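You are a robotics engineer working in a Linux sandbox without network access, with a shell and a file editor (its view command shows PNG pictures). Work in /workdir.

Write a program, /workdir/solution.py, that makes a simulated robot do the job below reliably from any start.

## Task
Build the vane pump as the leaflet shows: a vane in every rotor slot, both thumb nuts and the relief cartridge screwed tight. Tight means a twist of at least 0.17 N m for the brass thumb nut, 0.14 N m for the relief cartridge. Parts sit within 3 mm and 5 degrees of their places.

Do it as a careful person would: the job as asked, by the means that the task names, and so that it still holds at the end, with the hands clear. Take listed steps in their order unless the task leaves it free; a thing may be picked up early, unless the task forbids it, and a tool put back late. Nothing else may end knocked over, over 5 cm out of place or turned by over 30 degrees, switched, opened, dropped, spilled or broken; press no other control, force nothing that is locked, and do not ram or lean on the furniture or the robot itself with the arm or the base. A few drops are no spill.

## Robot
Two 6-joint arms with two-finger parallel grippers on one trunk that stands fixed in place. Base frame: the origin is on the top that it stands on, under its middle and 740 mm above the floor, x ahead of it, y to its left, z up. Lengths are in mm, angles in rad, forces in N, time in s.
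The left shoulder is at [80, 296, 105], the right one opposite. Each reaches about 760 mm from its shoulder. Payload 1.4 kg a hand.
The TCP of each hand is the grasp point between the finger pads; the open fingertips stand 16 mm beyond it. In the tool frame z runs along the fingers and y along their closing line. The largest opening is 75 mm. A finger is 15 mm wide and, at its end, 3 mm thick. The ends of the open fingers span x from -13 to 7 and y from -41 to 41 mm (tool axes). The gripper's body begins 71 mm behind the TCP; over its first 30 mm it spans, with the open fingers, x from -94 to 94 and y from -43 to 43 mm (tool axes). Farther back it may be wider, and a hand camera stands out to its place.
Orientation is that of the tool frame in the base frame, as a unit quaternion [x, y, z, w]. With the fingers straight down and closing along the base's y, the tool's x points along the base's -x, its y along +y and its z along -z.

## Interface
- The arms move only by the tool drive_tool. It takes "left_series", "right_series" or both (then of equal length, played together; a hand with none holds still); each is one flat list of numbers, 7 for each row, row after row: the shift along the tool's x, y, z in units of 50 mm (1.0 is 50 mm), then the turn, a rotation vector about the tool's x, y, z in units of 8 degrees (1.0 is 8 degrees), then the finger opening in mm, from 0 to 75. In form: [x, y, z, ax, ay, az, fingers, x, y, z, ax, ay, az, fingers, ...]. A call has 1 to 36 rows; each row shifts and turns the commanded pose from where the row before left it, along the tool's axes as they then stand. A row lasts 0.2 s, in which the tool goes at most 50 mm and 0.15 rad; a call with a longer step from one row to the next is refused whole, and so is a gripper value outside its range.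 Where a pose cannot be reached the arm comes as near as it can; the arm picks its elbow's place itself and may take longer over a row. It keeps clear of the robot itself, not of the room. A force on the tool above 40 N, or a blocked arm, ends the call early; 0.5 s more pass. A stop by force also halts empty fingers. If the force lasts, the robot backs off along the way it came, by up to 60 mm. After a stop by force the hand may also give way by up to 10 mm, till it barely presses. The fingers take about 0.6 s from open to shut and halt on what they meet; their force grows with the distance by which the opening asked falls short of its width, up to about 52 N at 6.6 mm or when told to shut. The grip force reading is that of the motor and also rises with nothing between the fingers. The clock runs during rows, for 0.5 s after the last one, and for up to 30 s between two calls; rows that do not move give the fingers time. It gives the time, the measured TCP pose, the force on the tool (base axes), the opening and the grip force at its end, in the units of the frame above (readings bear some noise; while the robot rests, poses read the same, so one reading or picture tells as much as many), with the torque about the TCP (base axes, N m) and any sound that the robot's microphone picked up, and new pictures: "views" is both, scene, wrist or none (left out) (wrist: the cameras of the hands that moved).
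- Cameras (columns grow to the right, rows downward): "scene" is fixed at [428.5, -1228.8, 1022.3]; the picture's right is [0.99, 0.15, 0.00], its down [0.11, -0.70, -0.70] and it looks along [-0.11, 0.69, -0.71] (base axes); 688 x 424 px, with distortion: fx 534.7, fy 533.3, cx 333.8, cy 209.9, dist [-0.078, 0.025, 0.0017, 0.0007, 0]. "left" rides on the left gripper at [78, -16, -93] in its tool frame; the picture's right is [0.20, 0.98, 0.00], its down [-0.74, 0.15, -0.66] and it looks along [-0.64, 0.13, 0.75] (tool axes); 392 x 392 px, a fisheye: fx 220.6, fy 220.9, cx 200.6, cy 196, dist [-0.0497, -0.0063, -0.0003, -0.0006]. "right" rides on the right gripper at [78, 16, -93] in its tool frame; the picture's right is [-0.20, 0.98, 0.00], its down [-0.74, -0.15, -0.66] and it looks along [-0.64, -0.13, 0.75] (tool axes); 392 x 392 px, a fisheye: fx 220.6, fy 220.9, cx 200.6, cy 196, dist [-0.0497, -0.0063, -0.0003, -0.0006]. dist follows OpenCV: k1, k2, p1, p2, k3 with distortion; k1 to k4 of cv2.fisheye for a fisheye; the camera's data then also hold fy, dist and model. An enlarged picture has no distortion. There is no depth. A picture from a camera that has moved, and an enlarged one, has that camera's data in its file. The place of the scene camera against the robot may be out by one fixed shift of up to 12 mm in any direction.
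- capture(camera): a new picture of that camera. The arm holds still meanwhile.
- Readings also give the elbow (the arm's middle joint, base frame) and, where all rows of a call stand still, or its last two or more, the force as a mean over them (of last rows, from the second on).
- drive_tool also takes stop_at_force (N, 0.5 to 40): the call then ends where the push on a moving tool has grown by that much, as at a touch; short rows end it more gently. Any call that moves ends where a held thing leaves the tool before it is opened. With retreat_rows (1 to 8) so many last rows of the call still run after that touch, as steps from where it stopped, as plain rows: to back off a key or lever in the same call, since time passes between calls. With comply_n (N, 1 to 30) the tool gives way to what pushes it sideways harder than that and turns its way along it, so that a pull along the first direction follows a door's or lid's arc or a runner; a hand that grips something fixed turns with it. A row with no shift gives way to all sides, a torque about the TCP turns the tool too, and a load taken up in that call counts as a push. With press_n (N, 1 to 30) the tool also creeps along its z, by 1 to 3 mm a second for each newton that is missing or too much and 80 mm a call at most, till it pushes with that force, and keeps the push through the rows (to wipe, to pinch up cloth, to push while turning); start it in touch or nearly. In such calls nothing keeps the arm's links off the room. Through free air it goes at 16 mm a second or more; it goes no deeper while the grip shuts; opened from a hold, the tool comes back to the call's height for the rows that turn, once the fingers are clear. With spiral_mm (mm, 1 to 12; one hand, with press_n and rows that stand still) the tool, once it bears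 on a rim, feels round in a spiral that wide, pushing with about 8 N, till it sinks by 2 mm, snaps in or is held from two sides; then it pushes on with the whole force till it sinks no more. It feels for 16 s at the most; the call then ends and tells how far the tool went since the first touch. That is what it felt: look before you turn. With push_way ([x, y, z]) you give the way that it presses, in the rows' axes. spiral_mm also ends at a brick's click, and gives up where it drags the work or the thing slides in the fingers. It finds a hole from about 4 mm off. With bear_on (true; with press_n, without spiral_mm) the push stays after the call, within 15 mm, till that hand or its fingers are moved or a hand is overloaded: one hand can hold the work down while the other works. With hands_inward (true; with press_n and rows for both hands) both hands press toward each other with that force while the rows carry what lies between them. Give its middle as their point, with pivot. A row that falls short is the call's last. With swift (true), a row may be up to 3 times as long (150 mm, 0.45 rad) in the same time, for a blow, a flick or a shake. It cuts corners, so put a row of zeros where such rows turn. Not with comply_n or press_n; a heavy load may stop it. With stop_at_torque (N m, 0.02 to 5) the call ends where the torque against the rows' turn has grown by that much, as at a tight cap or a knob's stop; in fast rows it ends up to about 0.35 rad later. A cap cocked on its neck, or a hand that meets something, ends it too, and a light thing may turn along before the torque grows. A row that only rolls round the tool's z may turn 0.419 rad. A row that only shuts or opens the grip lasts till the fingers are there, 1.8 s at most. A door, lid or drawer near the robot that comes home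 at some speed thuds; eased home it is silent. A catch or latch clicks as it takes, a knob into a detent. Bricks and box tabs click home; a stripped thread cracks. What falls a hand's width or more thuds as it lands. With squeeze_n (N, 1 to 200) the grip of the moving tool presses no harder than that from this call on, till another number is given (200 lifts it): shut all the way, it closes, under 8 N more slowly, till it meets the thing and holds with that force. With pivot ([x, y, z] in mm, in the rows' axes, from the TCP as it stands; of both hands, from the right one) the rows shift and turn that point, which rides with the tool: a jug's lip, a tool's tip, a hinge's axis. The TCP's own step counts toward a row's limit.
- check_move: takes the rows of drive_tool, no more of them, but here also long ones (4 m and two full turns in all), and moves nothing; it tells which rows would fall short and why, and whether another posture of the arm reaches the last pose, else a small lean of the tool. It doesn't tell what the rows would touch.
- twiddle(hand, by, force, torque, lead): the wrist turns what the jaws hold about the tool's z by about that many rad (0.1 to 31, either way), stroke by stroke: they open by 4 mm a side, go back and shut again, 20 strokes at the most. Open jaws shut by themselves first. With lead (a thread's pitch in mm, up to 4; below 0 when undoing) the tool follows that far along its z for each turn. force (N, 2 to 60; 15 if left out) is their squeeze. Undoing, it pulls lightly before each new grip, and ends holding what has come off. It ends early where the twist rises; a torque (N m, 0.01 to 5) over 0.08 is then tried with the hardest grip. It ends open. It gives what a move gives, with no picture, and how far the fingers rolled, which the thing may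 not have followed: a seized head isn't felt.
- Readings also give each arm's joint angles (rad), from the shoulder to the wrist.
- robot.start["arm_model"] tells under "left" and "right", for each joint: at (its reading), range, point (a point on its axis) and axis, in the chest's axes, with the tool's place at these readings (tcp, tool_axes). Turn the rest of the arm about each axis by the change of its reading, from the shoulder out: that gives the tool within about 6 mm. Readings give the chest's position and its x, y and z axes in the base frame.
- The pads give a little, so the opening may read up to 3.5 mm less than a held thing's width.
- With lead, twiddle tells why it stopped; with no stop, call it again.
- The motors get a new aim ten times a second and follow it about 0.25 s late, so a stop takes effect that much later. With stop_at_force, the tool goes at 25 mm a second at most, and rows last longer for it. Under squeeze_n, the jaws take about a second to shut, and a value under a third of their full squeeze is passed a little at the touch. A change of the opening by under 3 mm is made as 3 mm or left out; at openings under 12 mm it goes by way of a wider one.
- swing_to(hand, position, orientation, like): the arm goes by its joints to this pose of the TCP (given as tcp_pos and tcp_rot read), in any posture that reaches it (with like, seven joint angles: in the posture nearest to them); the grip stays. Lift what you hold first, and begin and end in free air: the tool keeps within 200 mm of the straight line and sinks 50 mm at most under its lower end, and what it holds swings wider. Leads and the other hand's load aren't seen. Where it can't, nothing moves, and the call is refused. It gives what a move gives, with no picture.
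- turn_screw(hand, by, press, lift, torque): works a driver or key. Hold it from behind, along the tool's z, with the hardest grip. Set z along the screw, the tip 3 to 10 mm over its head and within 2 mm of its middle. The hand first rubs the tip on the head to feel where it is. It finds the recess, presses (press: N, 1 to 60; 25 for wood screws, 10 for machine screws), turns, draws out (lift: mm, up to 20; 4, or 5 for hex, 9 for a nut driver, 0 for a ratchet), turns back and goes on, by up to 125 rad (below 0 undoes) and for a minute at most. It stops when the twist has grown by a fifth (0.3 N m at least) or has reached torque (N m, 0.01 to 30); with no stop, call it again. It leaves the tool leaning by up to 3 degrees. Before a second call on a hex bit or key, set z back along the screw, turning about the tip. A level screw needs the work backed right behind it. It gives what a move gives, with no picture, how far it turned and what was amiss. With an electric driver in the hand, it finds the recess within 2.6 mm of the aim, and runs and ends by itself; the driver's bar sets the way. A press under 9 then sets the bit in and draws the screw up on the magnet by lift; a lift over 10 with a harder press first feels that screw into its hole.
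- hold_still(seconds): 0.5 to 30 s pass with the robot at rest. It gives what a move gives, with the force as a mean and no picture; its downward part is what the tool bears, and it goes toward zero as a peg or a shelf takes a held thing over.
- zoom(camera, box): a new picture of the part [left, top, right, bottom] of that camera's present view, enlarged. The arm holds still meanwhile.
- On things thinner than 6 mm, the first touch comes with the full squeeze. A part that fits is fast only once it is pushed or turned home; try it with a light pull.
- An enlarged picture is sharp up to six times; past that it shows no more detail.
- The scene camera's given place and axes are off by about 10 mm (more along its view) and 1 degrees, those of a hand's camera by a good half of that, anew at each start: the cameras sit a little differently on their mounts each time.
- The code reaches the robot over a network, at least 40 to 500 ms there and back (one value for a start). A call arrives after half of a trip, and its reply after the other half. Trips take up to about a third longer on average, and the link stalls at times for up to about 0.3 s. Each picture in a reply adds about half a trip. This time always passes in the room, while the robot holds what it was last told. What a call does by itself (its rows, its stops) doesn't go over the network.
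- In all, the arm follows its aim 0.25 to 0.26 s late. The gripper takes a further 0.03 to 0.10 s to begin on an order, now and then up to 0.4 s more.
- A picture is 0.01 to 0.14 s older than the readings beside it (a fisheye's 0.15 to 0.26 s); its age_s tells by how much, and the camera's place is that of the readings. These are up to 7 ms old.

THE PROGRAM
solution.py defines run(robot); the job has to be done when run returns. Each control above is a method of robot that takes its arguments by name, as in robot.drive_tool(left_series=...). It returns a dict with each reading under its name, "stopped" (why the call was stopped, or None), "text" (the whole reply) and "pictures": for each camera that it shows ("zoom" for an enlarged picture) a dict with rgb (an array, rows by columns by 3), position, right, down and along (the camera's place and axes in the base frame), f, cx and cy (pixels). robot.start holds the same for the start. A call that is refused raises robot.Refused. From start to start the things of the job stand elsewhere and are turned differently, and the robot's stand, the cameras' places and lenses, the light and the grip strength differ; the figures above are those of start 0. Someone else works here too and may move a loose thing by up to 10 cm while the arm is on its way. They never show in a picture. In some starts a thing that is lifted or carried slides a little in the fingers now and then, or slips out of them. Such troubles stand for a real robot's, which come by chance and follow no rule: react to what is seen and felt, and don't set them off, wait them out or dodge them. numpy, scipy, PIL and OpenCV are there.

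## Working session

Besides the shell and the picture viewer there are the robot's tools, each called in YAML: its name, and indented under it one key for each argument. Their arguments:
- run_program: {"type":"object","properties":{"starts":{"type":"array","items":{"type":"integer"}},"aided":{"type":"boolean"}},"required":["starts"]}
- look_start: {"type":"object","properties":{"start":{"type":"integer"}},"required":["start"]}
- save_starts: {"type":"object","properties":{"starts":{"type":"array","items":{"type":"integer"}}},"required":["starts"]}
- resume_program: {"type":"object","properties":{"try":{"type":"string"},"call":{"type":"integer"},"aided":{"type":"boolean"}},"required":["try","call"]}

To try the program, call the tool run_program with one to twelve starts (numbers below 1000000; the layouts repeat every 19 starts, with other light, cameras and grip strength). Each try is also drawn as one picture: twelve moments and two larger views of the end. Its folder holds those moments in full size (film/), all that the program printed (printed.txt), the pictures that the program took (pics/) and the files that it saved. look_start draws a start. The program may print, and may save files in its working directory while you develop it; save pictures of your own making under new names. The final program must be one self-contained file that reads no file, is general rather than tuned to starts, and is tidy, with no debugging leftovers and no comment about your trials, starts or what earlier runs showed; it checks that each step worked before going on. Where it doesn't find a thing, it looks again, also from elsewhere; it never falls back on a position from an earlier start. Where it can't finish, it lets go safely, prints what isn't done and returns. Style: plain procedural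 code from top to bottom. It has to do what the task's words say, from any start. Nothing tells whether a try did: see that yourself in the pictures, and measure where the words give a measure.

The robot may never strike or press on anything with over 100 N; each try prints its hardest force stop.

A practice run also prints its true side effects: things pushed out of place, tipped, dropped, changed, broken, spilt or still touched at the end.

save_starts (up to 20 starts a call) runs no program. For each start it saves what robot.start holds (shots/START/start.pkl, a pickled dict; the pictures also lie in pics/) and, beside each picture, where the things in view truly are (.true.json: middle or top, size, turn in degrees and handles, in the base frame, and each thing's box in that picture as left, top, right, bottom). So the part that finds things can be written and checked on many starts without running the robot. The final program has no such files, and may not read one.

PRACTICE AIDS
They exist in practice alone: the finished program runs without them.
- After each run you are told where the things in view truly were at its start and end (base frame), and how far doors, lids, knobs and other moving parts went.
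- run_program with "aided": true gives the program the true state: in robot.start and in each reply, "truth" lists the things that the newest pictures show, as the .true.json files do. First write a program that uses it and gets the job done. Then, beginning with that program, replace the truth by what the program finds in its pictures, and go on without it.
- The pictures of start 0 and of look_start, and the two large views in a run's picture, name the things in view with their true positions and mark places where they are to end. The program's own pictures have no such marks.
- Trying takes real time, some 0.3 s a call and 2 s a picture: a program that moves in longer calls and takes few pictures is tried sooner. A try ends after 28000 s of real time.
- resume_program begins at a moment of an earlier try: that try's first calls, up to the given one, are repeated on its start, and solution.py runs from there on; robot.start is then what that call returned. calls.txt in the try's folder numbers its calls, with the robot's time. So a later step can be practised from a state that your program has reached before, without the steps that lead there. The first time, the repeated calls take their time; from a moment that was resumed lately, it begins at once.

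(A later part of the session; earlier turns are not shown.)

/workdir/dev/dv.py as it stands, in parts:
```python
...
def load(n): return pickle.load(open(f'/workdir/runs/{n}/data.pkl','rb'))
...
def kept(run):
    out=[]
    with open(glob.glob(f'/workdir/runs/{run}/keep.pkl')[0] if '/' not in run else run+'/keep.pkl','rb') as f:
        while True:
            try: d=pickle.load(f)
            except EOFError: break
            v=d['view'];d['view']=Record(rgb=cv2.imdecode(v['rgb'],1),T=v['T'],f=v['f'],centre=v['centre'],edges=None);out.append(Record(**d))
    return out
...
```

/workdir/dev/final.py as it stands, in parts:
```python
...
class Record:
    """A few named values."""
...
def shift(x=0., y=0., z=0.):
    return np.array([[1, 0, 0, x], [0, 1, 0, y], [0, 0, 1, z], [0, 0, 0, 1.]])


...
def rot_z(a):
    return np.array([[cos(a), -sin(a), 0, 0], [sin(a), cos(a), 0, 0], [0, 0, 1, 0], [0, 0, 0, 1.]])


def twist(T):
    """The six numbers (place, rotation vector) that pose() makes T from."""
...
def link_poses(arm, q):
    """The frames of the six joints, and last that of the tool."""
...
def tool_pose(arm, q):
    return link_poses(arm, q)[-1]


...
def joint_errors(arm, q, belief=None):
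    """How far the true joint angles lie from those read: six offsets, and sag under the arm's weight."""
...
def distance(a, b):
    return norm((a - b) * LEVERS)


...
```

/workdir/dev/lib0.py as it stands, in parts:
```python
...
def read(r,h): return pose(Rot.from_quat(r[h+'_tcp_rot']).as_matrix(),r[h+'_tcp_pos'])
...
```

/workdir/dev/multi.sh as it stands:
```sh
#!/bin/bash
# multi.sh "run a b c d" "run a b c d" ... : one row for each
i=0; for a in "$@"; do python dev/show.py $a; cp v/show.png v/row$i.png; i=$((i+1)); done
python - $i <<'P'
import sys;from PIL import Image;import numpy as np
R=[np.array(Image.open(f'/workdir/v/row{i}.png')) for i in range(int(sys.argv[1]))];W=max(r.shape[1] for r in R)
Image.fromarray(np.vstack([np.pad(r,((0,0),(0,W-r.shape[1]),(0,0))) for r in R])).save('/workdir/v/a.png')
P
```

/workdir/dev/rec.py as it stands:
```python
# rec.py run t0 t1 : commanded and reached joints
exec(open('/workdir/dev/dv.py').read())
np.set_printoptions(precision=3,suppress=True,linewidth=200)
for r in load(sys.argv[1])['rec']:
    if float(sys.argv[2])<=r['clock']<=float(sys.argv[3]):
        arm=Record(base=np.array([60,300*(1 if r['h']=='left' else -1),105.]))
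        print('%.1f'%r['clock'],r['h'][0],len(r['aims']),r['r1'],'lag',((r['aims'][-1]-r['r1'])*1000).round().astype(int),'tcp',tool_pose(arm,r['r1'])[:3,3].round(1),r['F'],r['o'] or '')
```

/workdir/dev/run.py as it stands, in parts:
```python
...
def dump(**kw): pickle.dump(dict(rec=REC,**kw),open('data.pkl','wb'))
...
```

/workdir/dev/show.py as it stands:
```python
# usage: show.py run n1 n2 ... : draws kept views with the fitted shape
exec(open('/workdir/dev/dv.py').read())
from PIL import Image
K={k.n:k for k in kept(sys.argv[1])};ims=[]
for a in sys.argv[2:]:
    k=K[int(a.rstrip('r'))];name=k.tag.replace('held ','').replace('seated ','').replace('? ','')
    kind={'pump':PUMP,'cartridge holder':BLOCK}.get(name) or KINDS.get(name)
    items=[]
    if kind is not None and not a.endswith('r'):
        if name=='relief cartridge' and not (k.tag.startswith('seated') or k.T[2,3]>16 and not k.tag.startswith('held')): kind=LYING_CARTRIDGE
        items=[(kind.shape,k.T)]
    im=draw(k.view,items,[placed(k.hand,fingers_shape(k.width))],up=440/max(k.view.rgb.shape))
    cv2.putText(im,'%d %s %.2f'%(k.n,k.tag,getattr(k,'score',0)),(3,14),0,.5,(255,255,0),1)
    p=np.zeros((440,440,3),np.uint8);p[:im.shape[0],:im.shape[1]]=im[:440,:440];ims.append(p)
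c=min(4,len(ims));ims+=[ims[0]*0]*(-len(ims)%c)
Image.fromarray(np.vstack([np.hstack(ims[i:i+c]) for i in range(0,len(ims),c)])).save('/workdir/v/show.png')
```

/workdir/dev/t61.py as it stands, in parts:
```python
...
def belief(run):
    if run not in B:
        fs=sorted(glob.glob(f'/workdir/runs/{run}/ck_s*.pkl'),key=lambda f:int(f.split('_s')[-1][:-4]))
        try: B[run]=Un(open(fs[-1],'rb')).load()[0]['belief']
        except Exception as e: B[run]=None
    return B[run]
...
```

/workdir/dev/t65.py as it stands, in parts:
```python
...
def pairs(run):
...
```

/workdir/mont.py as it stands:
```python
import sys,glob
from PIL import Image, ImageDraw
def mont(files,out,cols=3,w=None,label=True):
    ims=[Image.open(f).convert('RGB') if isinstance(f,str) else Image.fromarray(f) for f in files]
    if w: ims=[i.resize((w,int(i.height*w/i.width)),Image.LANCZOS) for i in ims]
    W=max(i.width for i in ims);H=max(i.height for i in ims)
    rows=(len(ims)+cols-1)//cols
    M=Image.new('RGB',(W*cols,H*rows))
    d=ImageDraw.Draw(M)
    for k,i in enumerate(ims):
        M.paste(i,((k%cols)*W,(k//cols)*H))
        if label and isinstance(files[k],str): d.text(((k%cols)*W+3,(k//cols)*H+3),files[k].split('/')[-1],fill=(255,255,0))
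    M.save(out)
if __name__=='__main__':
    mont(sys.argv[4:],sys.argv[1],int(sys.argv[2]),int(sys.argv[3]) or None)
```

```bash
cd /workdir; cat > dev/t66.py <<'EOF'
exec(open('/workdir/dev/dv.py').read())
from scipy.optimize import least_squares
np.set_printoptions(precision=1,suppress=True,linewidth=220)
D=pickle.load(open('/workdir/dev/pairs.pkl','rb'))
def jac(arm,q):
    F=link_poses(arm,q);ax=np.array([G[:3,k] for G,k in zip(F,AXES)]);lev=F[6][:3,3]-[G[:3,3] for G in F[:6]]
    return np.r_[np.cross(ax,lev).T,ax.T]
def model(arm,p,x,var,lam=0,w=300):
    b=np.r_[np.zeros(3),x[3:12],x[3:12]]
    q=p.read-p.play+joint_errors(arm,p.read,b)
    if var=='none': return tool_pose(arm,q)
    if var=='exact': return shift(*x[12:15])@tool_pose(arm,q)
    J=jac(arm,p.read)*np.r_[1,1,1,w,w,w][:,None]
    return tool_pose(arm,q+J.T@np.linalg.solve(J@J.T+lam**2*np.eye(6),np.r_[x[12:15],0,0,0]))
def fitrun(run,var,lam=0,show=False,h=None):
    b,P=D[run];h=h or max(('left','right'),key=lambda h:sum(p.h==h for p in P));s=1 if h=='left' else -1
    arm=Record(base=np.array([60,300*s,105.]),slots=slice(3,12))
    Q=[]
    for p in P:
        if p.h==h and p.dist<330 and not any(o.tag==p.tag and distance(o.read,p.read)<25 for o in Q): Q.append(p)
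    def res(p,x):
        T=model(arm,p,x,var,lam)@p.inhand;U=p.true if p.true is not None else shift(x[0],x[1])@rot_z(x[2])
        d=np.r_[T[:3,3]-U[:3,3],twist(inv(U)@T)[3:]*200]
        if p.tag=='thumb nut': d[3:]=0
        if p.tag=='rotor': d[3:]*=.3
        return d
    def f(x): return np.r_[np.concatenate([res(p,x) for p in Q]),x[3:9]/.1,(x[9:12]-[.0008,.002,.005])/[.0015,.003,.005]*.5,x[12:15]/50]
    x=np.r_[b[:3],b[3:12] if s>0 else b[12:21],0,0,0];x[3]=0
    r=least_squares(f,x,loss='soft_l1',x_scale=np.r_[1,1,.003,[.003]*6,[.001]*3,1,1,1],max_nfev=25)
    R=np.array([res(p,r.x) for p in Q]);far=np.array([p.read[2]<1.0 for p in Q])
    print(run,h[0],var,lam,'cost %.0f'%r.cost,'n',len(Q),'rms near',np.sqrt((R[~far]**2).mean(0)),'far',np.sqrt((R[far]**2).mean(0)) if far.any() else '',r.x[3:9]*1000,r.x[9:12]*1e4,r.x[12:])
    if show:
        for p,d in sorted(zip(Q,R),key=lambda a:a[0].read[2])[:show]: print('    ',p.tag,int(p.dist),p.read.round(2).tolist(),d)
    return r.x
if __name__=='__main__':
    for run in sys.argv[1:]:
        for var,lam in (('exact',0),('lin',0),('lin',30),('lin',60)): fitrun(run,var,lam,show=0)
EOF
time python dev/t66.py 031_start84 031_start62 031_start54 031_start91
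```

```text
031_start84 r exact 0 cost 124 n 57 rms near [1.9 0.7 1.5 1.5 0.9 0.8] far [2.2 2.1 2.1 0.6 0.8 0.3] [  4.7 -27.3   5.1 119.7  10.4 -45.6] [14.8 21.  57.3] [29.9 -4.1 -5.3]
031_start84 r lin 0 cost 123 n 57 rms near [1.9 0.8 1.6 1.7 0.9 0.8] far [0.9 0.6 2.1 0.5 0.7 0.4] [  5.7 -24.5  18.1 114.1   3.9 -46.4] [11.  11.6 52.3] [31.8 -3.2 -2.6]
031_start84 r lin 30 cost 129 n 57 rms near [2.  0.8 1.7 1.5 1.  0.8] far [0.7 0.3 2.  0.7 1.6 0.4] [  6.2 -20.6  24.2 118.4   4.4 -47. ] [ 8.9 -6.8 68.2] [32.8 -3.4 -2.7]
031_start84 r lin 60 cost 177 n 57 rms near [2.2 0.9 1.9 1.4 1.4 0.9] far [1.1 1.6 2.2 0.7 3.3 0.6] [  7.2 -12.1  30.7 134.1   5.2 -47.7] [  3.5 -46.4 103.7] [34.7 -4.  -5.3]
031_start62 r exact 0 cost 314 n 67 rms near [1.9 1.1 1.8 0.8 0.8 0.7] far [11.4  2.1 17.9  0.   0.   0. ] [  -4.4  -21.7   11.6 -103.1   22.6   53. ] [11.3 15.8 31.4] [-20.5   0.5   4.1]
031_start62 r lin 0 cost 358 n 67 rms near [1.9 1.2 2.3 0.9 0.9 0.7] far [13.8  2.4 19.3  0.   0.   0. ] [  -4.6  -13.5   14.4 -132.3   20.5   53. ] [  5.5  55.6 -20.8] [-19.4   1.2  12.3]
031_start62 r lin 30 cost 323 n 67 rms near [1.8 1.1 2.1 0.9 1.  0.7] far [10.5  2.  17.1  0.   0.   0. ] [  -5.4  -24.3   12.1 -108.6   20.5   53.8] [12.6 25.4 24.7] [-20.3   1.2   5.8]
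031_start62 r lin 60 cost 339 n 67 rms near [1.9 1.2 2.  1.1 1.1 0.7] far [10.1  2.1 16.8  0.   0.   0. ] [  -6.1  -29.6   15.8 -116.3   19.7   54.3] [15.8 33.6 24.1] [-21.3   1.7   6.9]
031_start54 l exact 0 cost 41 n 33 rms near [0.5 0.7 0.8 0.6 0.7 0.9] far [0.3 1.2 0.7 0.5 0.9 0.6] [  0.6 -10.1  34.  -73.1   0.3 -66.1] [  6.7 -77.5  74.4] [-20.6  -2.4  -1.5]
031_start54 l lin 0 cost 49 n 33 rms near [0.6 0.7 1.  0.6 0.8 0.9] far [0.5 1.  0.7 0.3 1.5 0.5] [ -1.6  -6.9  42.7 -75.7   4.3 -63.7] [  3.2 -89.1  80. ] [-19.5  -2.6  -0.3]
031_start54 l lin 30 cost 53 n 33 rms near [0.6 0.7 1.  0.7 0.8 0.9] far [0.3 1.3 0.7 1.2 2.1 0.5] [  0.7 -14.2  40.7 -76.9   5.3 -65.7] [  8.  -78.3  70.4] [-20.4  -3.6  -0.7]
031_start54 l lin 60 cost 71 n 33 rms near [0.8 0.7 0.9 1.  0.7 0.9] far [0.8 1.6 0.9 3.3 3.2 0.5] [  4.  -24.4  41.2 -89.    7.4 -67.5] [ 15.7 -50.8  55.1] [-21.9  -5.9   1.8]
031_start91 r exact 0 cost 85 n 48 rms near [0.5 0.7 1.2 1.2 0.6 0.8] far [0.7 0.8 2.5 1.  0.4 0.4] [ 2.7 -7.6 23.3 74.3 -7.4 -7.1] [  1.1 -50.1  53.2] [14.7 -0.4 -6.6]
031_start91 r lin 0 cost 91 n 48 rms near [0.4 0.7 1.2 1.3 0.8 0.8] far [0.6 0.7 2.7 1.2 0.5 0.4] [ 2.7 -7.2 26.2 72.5 -8.4 -7.2] [  0.3 -51.7  47. ] [15.3 -0.2 -5.9]
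031_start91 r lin 30 cost 94 n 48 rms near [0.5 0.6 1.3 1.2 0.8 0.7] far [0.7 0.7 2.8 1.  0.9 0.4] [ 2.7 -3.4 28.1 72.8 -8.  -7.3] [ -1.1 -57.5  48.6] [15.9 -0.3 -5.2]
031_start91 r lin 60 cost 112 n 48 rms near [0.6 0.6 1.4 1.  0.9 0.7] far [0.9 1.  3.1 0.8 1.6 0.5] [ 3.4  0.6 36.7 86.8 -8.  -7.9] [ -3.7 -98.3  44.4] [16.8 -0.6 -8.5]
real	1m20.095s
user	1m19.988s
sys	0m0.092s
```

```bash
cd /workdir; cat > dev/t67.py <<'EOF'
exec(open('/workdir/dev/t66.py').read().split("if __name__")[0])
import io,contextlib
X={}
for run in sorted(D,key=lambda r:int(r.split('start')[1])%19):
    with contextlib.redirect_stdout(io.StringIO()) as o: x=fitrun(run,'exact')
    X[run]=x
    arm=Record(base=np.array([60,-300,105.]),slots=slice(3,12));b=np.r_[np.zeros(3),x[3:12]]
    q0=np.array([0,0.42,1.28,1.43,0,0])
    d=lambda e:(tool_pose(arm,q0+e)-tool_pose(arm,q0))[:3,3]
    print(int(run.split('start')[1])%19,run,o.getvalue().split('rms near')[1].split('far')[0],x[3:9]*1000,'c',x[12:],'+dp',x[12:]+d(x[3:9]),x[12:]+d(joint_errors(arm,q0,b)),flush=True)
pickle.dump(X,open('/workdir/dev/fits.pkl','wb'))
EOF
time python dev/t67.py
```

```text
0 029_start57  [0.9 1.  1.  0.7 0.7 1.1]  [ -1.4 -11.7 -12.7  19.2   0.3 -21.3] c [ 3.1 -1.1 -1.4] +dp [ 0.7 -0.6  5.7] [-1.3 -0.6  0.8]
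1 031_start58  [0.8 0.7 1.4 1.2 2.  0.7]  [ -9.2 -32.5   7.1  15.3  30.4 -46.7] c [ 8.5 -3.2 -0.1] +dp [2.4 0.9 9.3] [-0.3  0.9 -1.8]
2 028_start59  [0.8 0.7 1.2 2.1 1.3 0.6]  [  7.6 -16.6   2.4  10.5 -25.6  13. ] c [5.6 1.5 0.5] +dp [ 2.  -0.8  5.8] [-0.1 -0.8 -0.1]
2 031_start78  [0.7 0.6 1.2 2.5 1.2 0.8]  [  8.  -19.5   3.9  18.9 -27.   12.1] c [ 5.7  1.8 -1.7] +dp [-0.2 -0.6  4.4] [-0.4 -0.6 -0.1]
3 029_start60  [0.7 0.7 2.1 1.1 1.2 1.1]  [ -9.9 -13.7  11.7  10.3  40.1  55.7] c [ 2.4 -1.5 -1.5] +dp [-2.9 -0.6  0.8] [-1.1 -0.6  0.6]
3 031_start79  [0.7 0.9 2.4 1.2 1.5 1. ]  [-11.6 -15.1  19.9   4.1  38.7  53.6] c [ 2.5 -0.8 -0.3] +dp [-3.  -0.5  0.5] [-1.2 -0.5  0. ]
4 029_start61  [0.6 0.6 1.3 1.2 1.2 0.9]  [ -2.  -22.6  15.3  11.7  10.9  20.8] c [ 4.3 -0.7 -1. ] +dp [-2.5 -0.5  3.3] [-0.5 -0.5  0.5]
5 031_start62  [1.9 1.1 1.8 0.8 0.8 0.7]  [  -4.4  -21.7   11.6 -103.1   22.6   53. ] c [-20.5   0.5   4.1] +dp [1.5 0.3 5.8] [-0.1  0.3  0.1]
6 031_start44  [1.  0.9 1.1 0.3 0.6 0.4]  [-0.5 20.4 -0.  18.6  7.7 50.2] c [5.2 2.9 5.3] +dp [ 1.3  1.8 -0.3] [-0.6  1.8 -0.5]
7 029_start64  [0.8 0.6 1.5 1.1 1.2 0.8]  [ -9.4 -21.1   9.3  44.5  43.6  10.9] c [ 8.9 -3.9 -4.2] +dp [-4.3 -0.2  2.5] [-2.  -0.2  0.9]
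8 029_start65  [2.3 1.  1.8 1.2 1.5 0.6]  [  8.7 -21.9 -25.2 127.6  10.9 -53.2] c [29.5 -6.4 -6.7] +dp [ 3.4  0.4 11.5] [-2.2  0.4  2.5]
8 031_start84  [1.9 0.7 1.5 1.5 0.9 0.8]  [  4.7 -27.3   5.1 119.7  10.4 -45.6] c [29.9 -4.1 -5.3] +dp [-0.6  1.1  8.3] [-2.4  1.1  2.1]
9 029_start66  [0.7 0.7 1.  1.3 1.1 0.8]  [  0.2 -15.3  -3.2   2.3 -18.9  55.7] c [2.2 5.  1.7] +dp [ 1.9 -0.5  7.4] [-0.  -0.5  0.3]
9 031_start85  [0.9 0.7 1.  0.9 0.8 0.9]  [  2.1 -18.8 -10.   11.5 -21.3  55.3] c [ 2.8  4.9 -1.6] +dp [ 1.6 -0.3  7. ] [-0.3 -0.3 -0.2]
10 029_start67  [0.6 0.8 0.8 1.1 1.9 0.9]  [  6.3 -20.2  -0.1  41.3 -22.2   4.8] c [ 9.8  1.2 -2.7] +dp [-0.7 -0.7  5.4] [-1.4 -0.7  0.6]
10 031_start86  [0.7 0.8 0.9 1.  1.8 0.8]  [  5.6 -20.4  -7.8  42.8 -22.4   9.7] c [ 9.6  1.4 -3.1] +dp [ 0.3 -0.9  6.8] [-1.4 -0.9  1.1]
11 028_start68  [0.9 0.8 1.2 0.9 1.1 0.7]  [-7.8 -8.7 41.6 21.1 10.6 74. ] c [ 2.4  3.6 -7.7] +dp [-11.7  -0.4 -12.5] [-1.  -0.5 -1.2]
11 029_start87  [0.9 0.9 1.3 1.2 1.3 0.5]  [ -7.  -23.   47.7  14.    9.1  77.2] c [ 2.9  3.5 -6. ] +dp [-11.2  -0.7  -8. ] [-1.4 -0.7 -0.8]
12 031_start69  [0.7 0.7 1.2 1.6 1.  0.6]  [  5.9 -20.1   0.3  -5.  -17.8  -1.5] c [ 0.3  0.6 -1.3] +dp [ 0.8 -0.3  4.9] [-0.6 -0.3  0.6]
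13 029_start70  [0.7 0.8 3.3 1.5 1.  0.5]  [ -0.2 -19.4   3.2  65.1  10.9  28.6] c [15.4 -0.5 -3.7] +dp [-1.5 -0.   4.7] [-2.2 -0.   0.7]
15 029_start72  [0.6 0.6 1.1 0.8 0.9 0.5]  [ 1.8 -6.8 11.1 70.  -6.1 -9. ] c [14.  -0.8 -5.6] +dp [-5.3 -0.9 -2.3] [-2.1 -0.9 -0.2]
15 031_start91  [0.5 0.7 1.2 1.2 0.6 0.8]  [ 2.7 -7.6 23.3 74.3 -7.4 -7.1] c [14.7 -0.4 -6.6] +dp [-8.2 -0.4 -5.1] [-2.1 -0.4  0. ]
16 031_start54  [0.5 0.7 0.8 0.6 0.7 0.9]  [  0.6 -10.1  34.  -73.1   0.3 -66.1] c [-20.6  -2.4  -1.5] +dp [-10.5   0.8  -8.1] [-0.6  0.8 -0.3]
16 031_start73  [0.7 0.8 1.  0.7 0.8 0.6]  [  1.6 -13.4  35.5 -76.8  -0.5 -65. ] c [-20.  -3.  -1.] +dp [-9.3  0.3 -7. ] [-0.5  0.3 -0.3]
17 029_start74  [0.5 0.8 2.9 1.3 1.7 0.8]  [ -2.3 -30.6  15.4  19.2  17.   -2.8] c [ 9.7 -2.5 -0.6] +dp [ 0.9 -0.3  6.5] [-0.9 -0.3  0.7]
18 029_start75  [0.7 0.7 1.2 2.  0.7 0.6]  [  5.  -22.6   9.5  43.3  -9.5  14.2] c [11.3 -0.1 -3.8] +dp [-1.8 -0.7  3.2] [-1.3 -0.7  0.4]
real	1m1.637s
user	1m1.502s
sys	0m0.076s
```

```bash
cd /workdir; grep -v "CHECKP" runs/031_start84/log.txt | sed -n '/STEP 3/,/STEP 4/p' | cut -c1-190 | head -50; python dev/rec.py 031_start84 278 304; grep -A22 "STEP 16" runs/031_start84/log.txt | cut -c1-150; dev/multi.sh "031_start84 260 260r 267 173"
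```

```text
 161.5 STEP 3 stack ['rotor', 52.0]
 173.9 #52 rotor r f1462 score 0.55 len 1948 [-6.15  6.2  -0.21  0.11  0.4   0.62]
 173.9 #53 rotor r f1462 score 0.54 len 1851 [ 9.61 -8.77 -0.1  -0.37 -0.35 -0.74]
 173.9 plan rotor tilt 19.99999999999997 [ 1.33  0.52  1.67  0.85  0.33 -1.86] [ 0.98  0.35  1.7   1.28 -0.29  0.96]
 186.5 #54 rotor r f897 score 0.61 len 3681 [-7.39  3.31  2.47  0.7  -0.03 -0.06]
 189.6 #55 rotor r f1042 score 0.50 len 5331 [-1.27  0.13  0.17  0.26 -0.05  0.24]
 193.6 picked rotor miss 0.4 [ 0.15 -0.05  0.27 -0.   -0.    0.  ] width 40.9 52.4
 196.0 #56 held rotor r f983 score 0.54 len 5070 [ 0.29 -0.55 -0.1  -0.05  0.02 -0.11]
 208.2 #57 held rotor r f984 score 0.51 len 5081 [-0.02 -0.04 -0.17 -0.09 -0.05 -0.01]
 208.2 #58 pump r f331 score 0.48 len 4109 [-0.56 -1.3  -1.25 -0.09  0.41 -0.28]
 220.6 lined miss 2.8 [-1.16 -0.5  22.   -0.02  0.02  0.  ] moved 20.2
 220.6 #59 held rotor r f986 score 0.51 len 5090 [ 0.04 -0.02  0.12 -0.06 -0.03  0.  ]
 220.6 #60 pump r f325 score 0.48 len 4218 [ 0.7  -0.12 -0.69  0.02  0.02 -0.17]
 232.7 lined miss 3.0 [-0.41  0.73 21.72 -0.01  0.01  0.01] moved 4.2
 232.7 #61 held rotor r f986 score 0.50 len 5089 [ 0.01 -0.01  0.   -0.02 -0.01  0.  ]
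 232.7 #62 pump r f326 score 0.48 len 4212 [ 1.62 -0.1  -0.63  0.01  0.04 -0.3 ]
 245.2 lined miss 2.7 [ 0.17  0.39 21.77 -0.01  0.01  0.01] moved 3.2
 245.2 #63 held rotor r f986 score 0.51 len 5089 [ 0.   -0.01  0.   -0.02 -0.01  0.  ]
 245.2 #64 pump r f328 score 0.47 len 4267 [ 1.94 -0.35 -0.52 -0.11 -0.03 -0.15]
 257.2 lined miss 2.8 [ 0.6   0.49 21.84 -0.01  0.02  0.  ] moved 0.7
 258.6 dipped [ 0.21  0.31 20.04 -0.01  0.02  0.  ] entry 22.200000000000003 [-3.2, 0.0, 8.5]
 260.0 lowered [ 0.2   0.55 19.1   0.    0.02  0.02] [-3.5, 7.8, 17.5]
 265.1 #65 held rotor r f986 score 0.55 len 5090 [ 0.01 -0.    0.02 -0.02 -0.   -0.  ]
 265.1 #66 pump r f326 score 0.48 len 4279 [ 1.35 -2.52 -0.61 -0.26 -0.12 -0.61]
 278.0 lined miss 10.5 [-6.31  0.41 22.64 -0.01  0.04  0.01] moved 19.4
 278.0 #67 held rotor r f986 score 0.52 len 5090 [ 0.01 -0.01  0.   -0.03 -0.02 -0.  ]
 278.0 #68 pump r f323 score 0.47 len 4222 [ 0.52  0.37 -0.72 -0.12 -0.2  -0.  ]
 290.8 lined miss 9.5 [-5.66  1.4  23.35 -0.    0.04  0.01] moved 3.4
 290.8 #69 held rotor r f986 score 0.52 len 5089 [ 0.   -0.01 -0.01 -0.01 -0.01 -0.  ]
 290.8 #70 pump r f325 score 0.46 len 4302 [ 1.14  0.99 -0.33  0.06 -0.34  0.04]
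 303.3 lined miss 9.3 [-5.51  1.43 22.46 -0.    0.05  0.  ] moved 5.2
 303.3 #71 held rotor r f986 score 0.52 len 5090 [ 0.   -0.    0.01 -0.02 -0.01  0.  ]
 303.3 #72 pump r f325 score 0.46 len 4270 [ 1.11  0.47 -0.87 -0.05 -0.28 -0.05]
 315.7 lined miss 13.1 [-7.98 -0.4  23.43 -0.01  0.05 -0.  ] moved 6.0
 315.7 TROUBLE the rotor does not come in line with its seat
 315.7     offer:206 < insert:217 < fit_part:201 < stack:211 < attempt:49
 328.4 #73 held rotor r f986 score 0.50 len 5088 [ 0.01 -0.02 -0.04 -0.02 -0.03  0.01]
 332.3 dip 11.189396599781677 6.7372005742362795 [-3.8, -1.1, -1.9]
 333.7 dip 6.7372005742362795 1.7306661249180806 [-4.9, -1.9, -0.4]
 335.1 dip 1.7306661249180806 1.0978780106255712 [-4.2, -2.4, 1.7]
 336.5 dip 1.0978780106255712 0.6126398023658588 [-4.3, -0.8, 3.9]
 336.5 set down [ 0.94 -1.02  0.61  0.02  0.   -0.  ]
 339.8 plan rotor tilt 0.0 [0.21 0.07 2.16 0.92 0.   0.18] [ 0.56  0.2   1.8   1.14 -0.01 -0.95]
 345.7 #74 rotor r f975 score 0.50 len 4377 [-0.35 -1.51  0.4  -1.13  0.06  0.15]
 348.8 #75 rotor r f1019 score 0.48 len 5436 [ 0.24  0.74 -0.15 -0.05 -0.1  -0.08]
 352.8 picked rotor miss 0.8 [ 0.11  0.02  0.38  0.   -0.   -0.  ] width 41.2 52.7
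 355.6 #76 held rotor r f974 score 0.47 len 5096 [-0.4   0.98 -0.11  0.31  0.22  0.01]
 360.1 #77 held rotor r f968 score 0.46 len 5076 [ 0.02  0.03  0.1  -0.02  0.01 -0.  ]
 360.1 #78 pump r f379 score 0.47 len 4975 [-0.53  0.95  0.41 -0.07 -0.08  0.16]
 365.8 lined miss 0.6 [ 0.44 -0.43 25.6  -0.01 -0.01  0.  ] moved 18.3
278.0 r 2 [ 1.026 -0.034  2.049  0.905 -0.368  1.78 ] lag [ 17  -8 -58  60 -17 -27] tcp [308.2 -83.4 111.3] [0.1, -3.2, -2.6] 
280.7 r 2 [ 1.027 -0.026  2.047  0.906 -0.375  1.783] lag [ 13   4 -41  50   4 -19] tcp [308.9 -83.2 110.2] [-3.6, -4.7, 3.8] 
281.7 r 2 [ 1.031 -0.04   2.06   0.894 -0.38   1.78 ] lag [ 13 -26 -26  36 -12 -15] tcp [308.2 -83.7 111.4] [1.0, 4.0, 5.0] 
282.7 r 2 [ 1.026 -0.038  2.06   0.891 -0.379  1.782] lag [  7 -11 -45  48   9  -4] tcp [309.3 -84.3 111.1] [-1.4, -2.4, 1.4] 
283.7 r 2 [ 1.024 -0.039  2.061  0.891 -0.379  1.785] lag [  4  -9 -48  49  11  -5] tcp [309.7 -84.7 111.2] [-1.6, -2.4, 1.2] 
284.7 r 2 [ 1.024 -0.041  2.062  0.89  -0.379  1.786] lag [  3  -8 -52  52  16  -3] tcp [309.8 -85.  111.3] [-3.6, -3.1, 0.0] 
285.7 r 2 [ 1.023 -0.041  2.062  0.89  -0.377  1.787] lag [  3  -9 -53  52  16  -3] tcp [309.7 -84.8 111.3] [-3.4, -3.6, -1.0] 
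286.7 r 2 [ 1.023 -0.041  2.062  0.89  -0.377  1.787] lag [  2 -10 -55  54  19  -2] tcp [309.8 -84.8 111.3] [-3.5, -4.0, -0.4] 
287.8 r 2 [ 1.021 -0.041  2.06   0.893 -0.373  1.796] lag [  5  -9 -56  53  18 -12] tcp [310.  -84.7 111.5] [-2.8, -2.2, 0.0] 
288.7 r 2 [ 1.019 -0.041  2.058  0.893 -0.37   1.793] lag [  3 -10 -58  56  21 -20] tcp [310.1 -84.6 111.5] [-1.3, -3.3, -0.5] 
289.8 r 2 [ 1.026 -0.036  2.054  0.898 -0.372  1.791] lag [ 17 -14 -51  46 -15 -28] tcp [308.8 -83.3 111.3] [-0.4, -4.0, -0.5] 
290.8 r 2 [ 1.02  -0.034  2.051  0.9   -0.37   1.79 ] lag [  8 -12 -59  54   9 -21] tcp [310.1 -84.4 111.2] [-2.6, -4.4, -3.5] 
293.3 r 3 [ 1.027 -0.028  2.051  0.901 -0.377  1.79 ] lag [ 13   5 -43  52   3 -25] tcp [309.2 -83.1 110.2] [-3.0, -3.5, 3.7] 
294.3 r 2 [ 1.024 -0.031  2.051  0.901 -0.38   1.792] lag [  6 -24 -46  46  12 -22] tcp [310.3 -84.2 111.4] [-0.2, 1.8, 2.6] 
295.3 r 2 [ 1.022 -0.03   2.051  0.9   -0.379  1.792] lag [  4 -11 -49  48  13 -24] tcp [310.6 -84.4 110.8] [-3.0, -1.9, 0.4] 
296.4 r 2 [ 1.022 -0.03   2.051  0.9   -0.379  1.792] lag [  2  -9 -51  50  16 -26] tcp [310.6 -84.4 110.8] [-3.0, -3.2, 1.0] 
297.3 r 2 [ 1.019 -0.029  2.049  0.902 -0.373  1.791] lag [  6 -10 -51  50  12 -27] tcp [310.9 -84.6 110.6] [-2.8, -2.9, 1.0] 
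298.3 r 2 [ 1.03  -0.038  2.057  0.894 -0.379  1.785] lag [ 13 -29 -22  38 -11 -26] tcp [308.6 -83.1 111.8] [1.2, 3.2, 4.2] 
299.3 r 2 [ 1.023 -0.04   2.061  0.888 -0.377  1.789] lag [  9  -8 -48  57   5 -19] tcp [310.1 -84.2 111.3] [-1.5, -1.9, 1.8] 
300.3 r 2 [ 1.022 -0.04   2.062  0.887 -0.377  1.79 ] lag [  4  -9 -50  58  10 -21] tcp [310.5 -84.5 111.3] [-3.1, -1.7, 1.8] 
301.3 r 2 [ 1.021 -0.041  2.062  0.887 -0.375  1.794] lag [  3  -9 -53  60  12  -6] tcp [310.5 -84.4 111.2] [-3.2, -3.0, -0.1] 
302.3 r 2 [ 1.021 -0.04   2.06   0.888 -0.375  1.792] lag [  2 -10 -54  60  16 -18] tcp [310.5 -84.4 111.3] [-2.7, -3.0, -0.3] 
303.3 r 2 [ 1.021 -0.04   2.06   0.888 -0.375  1.792] lag [  2  -9 -56  62  18 -20] tcp [310.5 -84.4 111.3] [-2.1, -3.5, -0.6] 
1515.6 STEP 16 fit_cartridge []
1520.5 #260 relief cartridge r f709 score 0.11 len 1306 [-15.05 -15.71  -1.79  -0.8   -0.16  -5.2 ]
1520.5 TROUBLE the relief cartridge is not where it was
1520.5     approach:44 < fetch:132 < fit_part:194 < fit_cartridge:147 < attempt:49
1529.6 #261 wide r f206 score 0.00 len 0 [0. 0. 0. 0. 0. 0.]
1529.6 #262 ? relief cartridge r f564 score 0.10 len 1093 [ -11.36    5.6     2.17   -4.6     6.69 -128.07]
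1529.6 #263 ? relief cartridge r f660 score 0.15 len 1238 [  11.37  -20.52   -1.32    6.22  -12.8  -135.56]
1536.0 #264 wide r f206 score 0.00 len 0 [0. 0. 0. 0. 0. 0.]
1536.0 #265 ? relief cartridge r f1462 score 0.15 len 888 [-20.34 -26.11  -0.36  -1.13  -0.49  43.62]
1536.0 #266 ? relief cartridge r f1462 score 0.37 len 1014 [-10.95  -8.38   3.2  -13.03  -6.15  47.45]
1544.6 #267 relief cartridge r f720 score 0.13 len 1419 [-19.64  12.7   -0.97  -3.73   0.09  -6.95]
1544.6 TROUBLE the relief cartridge is not where it was
1544.6     approach:44 < fetch:132 < fit_part:194 < fit_cartridge:147 < attempt:49
1553.8 #268 wide r f206 score 0.00 len 0 [0. 0. 0. 0. 0. 0.]
1553.8 #269 ? relief cartridge r f555 score 0.09 len 745 [ 16.99 -23.42   5.54  -1.92  -4.93 139.79]
1553.8 #270 ? relief cartridge r f1462 score 0.04 len 446 [-15.55  22.48  -2.25   3.23   0.04   8.52]
1553.8 #271 ? relief cartridge r f1462 score 0.34 len 130 [  14.4   -22.05   -0.46   -0.59    5.64 -160.91]
1553.8 #272 ? relief cartridge r f638 score 0.10 len 1220 [  11.39  -15.27   -1.42   -8.5    19.16 -131.02]
1563.6 #273 wide r f206 score 0.00 len 0 [0. 0. 0. 0. 0. 0.]
1563.6 #274 ? relief cartridge r f1462 score 0.15 len 881 [-21.1  -25.32  -0.83  -1.91  -1.17  43.02]
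1563.6 #275 ? relief cartridge r f1462 score 0.38 len 977 [-16.04  -8.48   4.46 -13.03  -6.38  47.49]
1571.8 #276 relief cartridge r f714 score 0.10 len 1285 [-16.02  -7.15   0.81  -4.43   0.33  -7.92]
1571.8 TROUBLE the relief cartridge is not where it was
```

View /workdir/v/a.png

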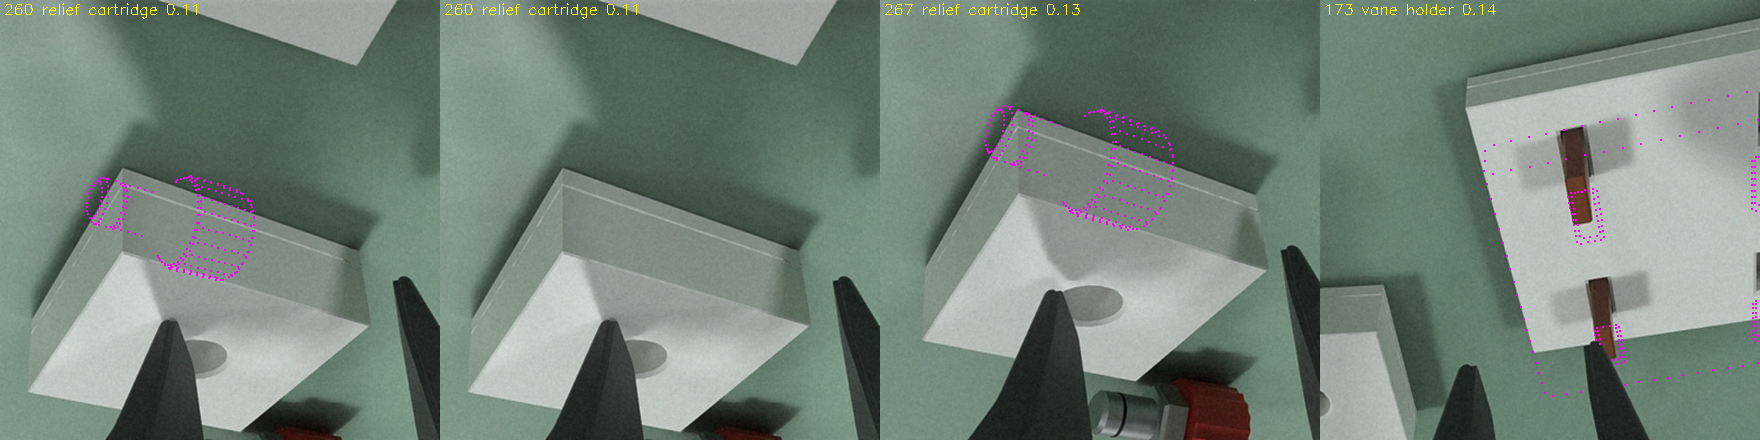

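```bash
cd /workdir; grep "vane holder\|STEP" runs/031_start84/log.txt | cut -c1-130 | sed -n 8,45p; cat > dev/t68.py <<'EOF'
exec(open('/workdir/dev/dv.py').read())
K={d.n:d for d in kept('031_start84')}
for n in (266,275,260,267):
    d=K[n];print(n,d.T[:3,3],d.T0[:3,3],'cam',d.view.T[:3,3],d.read,d.belief[12:21]*1000)
EOF
python dev/t68.py; dev/multi.sh "031_start84 266 266r 264r 275"
```

```text
 393.4 STEP 4 stack ['cam ring', 52.0]
 437.9 STEP 5 fit_vane [1]
 442.6 #101 vane holder r f357 score 0.46 len 1877 [-0.34  5.9  -0.31 -0.43 -0.05  0.02]
 444.6 #103 vane holder r f418 score 0.51 len 2195 [-0.76  0.08  2.65  0.52  0.12 -0.39]
 450.3 #104 vane holder r f403 score 0.48 len 2710 [ 1.92  0.99 -1.14  0.14 -0.04  0.  ]
 459.5 #105 vane holder r f769 score 0.47 len 2560 [ 0.78 -0.64 -0.32 -0.37  0.   -0.2 ]
 462.8 #106 vane holder r f634 score 0.47 len 2669 [-0.16 -0.21 -1.64  0.17 -0.04  0.26]
 492.6 STEP 6 fit_vane [2]
 515.4 #118 vane holder r f760 score 0.49 len 1671 [ 5.4   7.73 -6.78  2.06 -1.01 -0.23]
 518.7 #119 vane holder r f640 score 0.30 len 1700 [-5.73 -4.81  7.03 -2.17  0.93  0.13]
 552.8 STEP 7 fit_vane [3]
 561.6 #131 vane holder r f772 score 0.45 len 3058 [-0.17 -2.41  0.35  0.    0.08  0.15]
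 564.9 #132 vane holder r f632 score 0.46 len 3235 [ 0.11  0.72 -1.21  0.27 -0.15 -0.33]
 593.2 STEP 8 fit_vane [4]
 614.3 #144 vane holder r f751 score 0.45 len 1892 [ 4.16  5.39 -4.44  1.91 -0.96  0.  ]
 617.6 #145 vane holder r f634 score 0.43 len 2342 [-5.29 -6.51  5.79 -1.8   1.05  0.23]
 645.6 STEP 9 fit_vane [5]
 654.9 #155 vane holder r f748 score 0.46 len 3107 [-0.25  0.04  0.93 -0.18 -0.02 -0.05]
 658.2 #156 vane holder r f626 score 0.47 len 3174 [ 0.03  0.16 -0.54 -0.07 -0.02 -0.13]
 681.4 STEP 10 fit_vane [6]
 688.9 #164 vane holder r f770 score 0.45 len 2294 [-0.17 -0.69  0.22  0.47  0.06  0.21]
 692.3 #165 vane holder r f607 score 0.44 len 2022 [ 0.94  0.4  -1.63  0.05 -0.   -0.12]
 710.8 STEP 11 fit_vane [7]
 730.6 #173 vane holder r f755 score 0.14 len 1803 [ 11.28  -8.   -11.02  -0.57  -1.32   0.11]
 740.6 #174 vane holder r f355 score 0.53 len 1902 [-1.3  -0.65  3.23 -0.43  0.15 -0.38]
 746.4 #175 vane holder r f755 score 0.50 len 1682 [0.96 0.84 0.3  0.05 0.08 0.54]
 749.6 #176 vane holder r f616 score 0.52 len 1663 [ 0.53 -0.08 -2.19  0.01 -0.14 -0.13]
 785.4 STEP 12 fit_vane [8]
 789.5 #184 vane holder r f379 score 0.55 len 1984 [-0.94  0.35  0.67  0.02 -0.13  0.  ]
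 791.3 #185 vane holder r f419 score 0.57 len 2211 [-0.44 -0.59  0.35 -0.13  0.06  0.02]
 797.3 #186 vane holder r f737 score 0.53 len 2109 [ 1.17 -0.23  1.09 -0.23  0.05  0.22]
 800.6 #187 vane holder r f603 score 0.52 len 1987 [ 0.74 -0.2  -2.37  0.07 -0.07 -0.03]
 826.5 STEP 13 stack ['cover', 76.0]
 870.0 STEP 14 fit_nut [-40.0]
1205.5 STEP 15 fit_nut [40.0]
1515.6 STEP 16 fit_cartridge []
266 [ 689.7  -312.37   15.29] [ 700.65 -303.99   12.09] cam [ 127.88 -306.43  276.5 ] [-0.31 -0.42  1.79  1.32 -0.    0.06] [  9.11 -16.15  15.98 100.99   9.78 -46.43   0.9    2.73   3.22]
275 [ 691.08 -313.12   16.55] [ 707.11 -304.64   12.09] cam [ 127.95 -305.81  277.01] [-0.31 -0.42  1.78  1.32 -0.    0.05] [  9.11 -16.15  15.98 100.99   9.78 -46.43   0.9    2.73   3.22]
260 [ 694.11 -328.49   10.3 ] [ 692.48 -306.79   12.09] cam [ 501.58 -282.81  132.55] [-0.01  0.93  0.64  0.9  -0.02  0.03] [  9.11 -16.15  15.98 100.99   9.78 -46.43   0.9    2.73   3.22]
267 [ 667.08 -318.34   11.12] [ 689.7  -312.37   12.09] cam [ 497.12 -284.01  129.56] [-0.01  0.92  0.68  0.89 -0.02  0.02] [  9.11 -16.15  15.98 100.99   9.78 -46.43   0.9    2.73   3.22]
```

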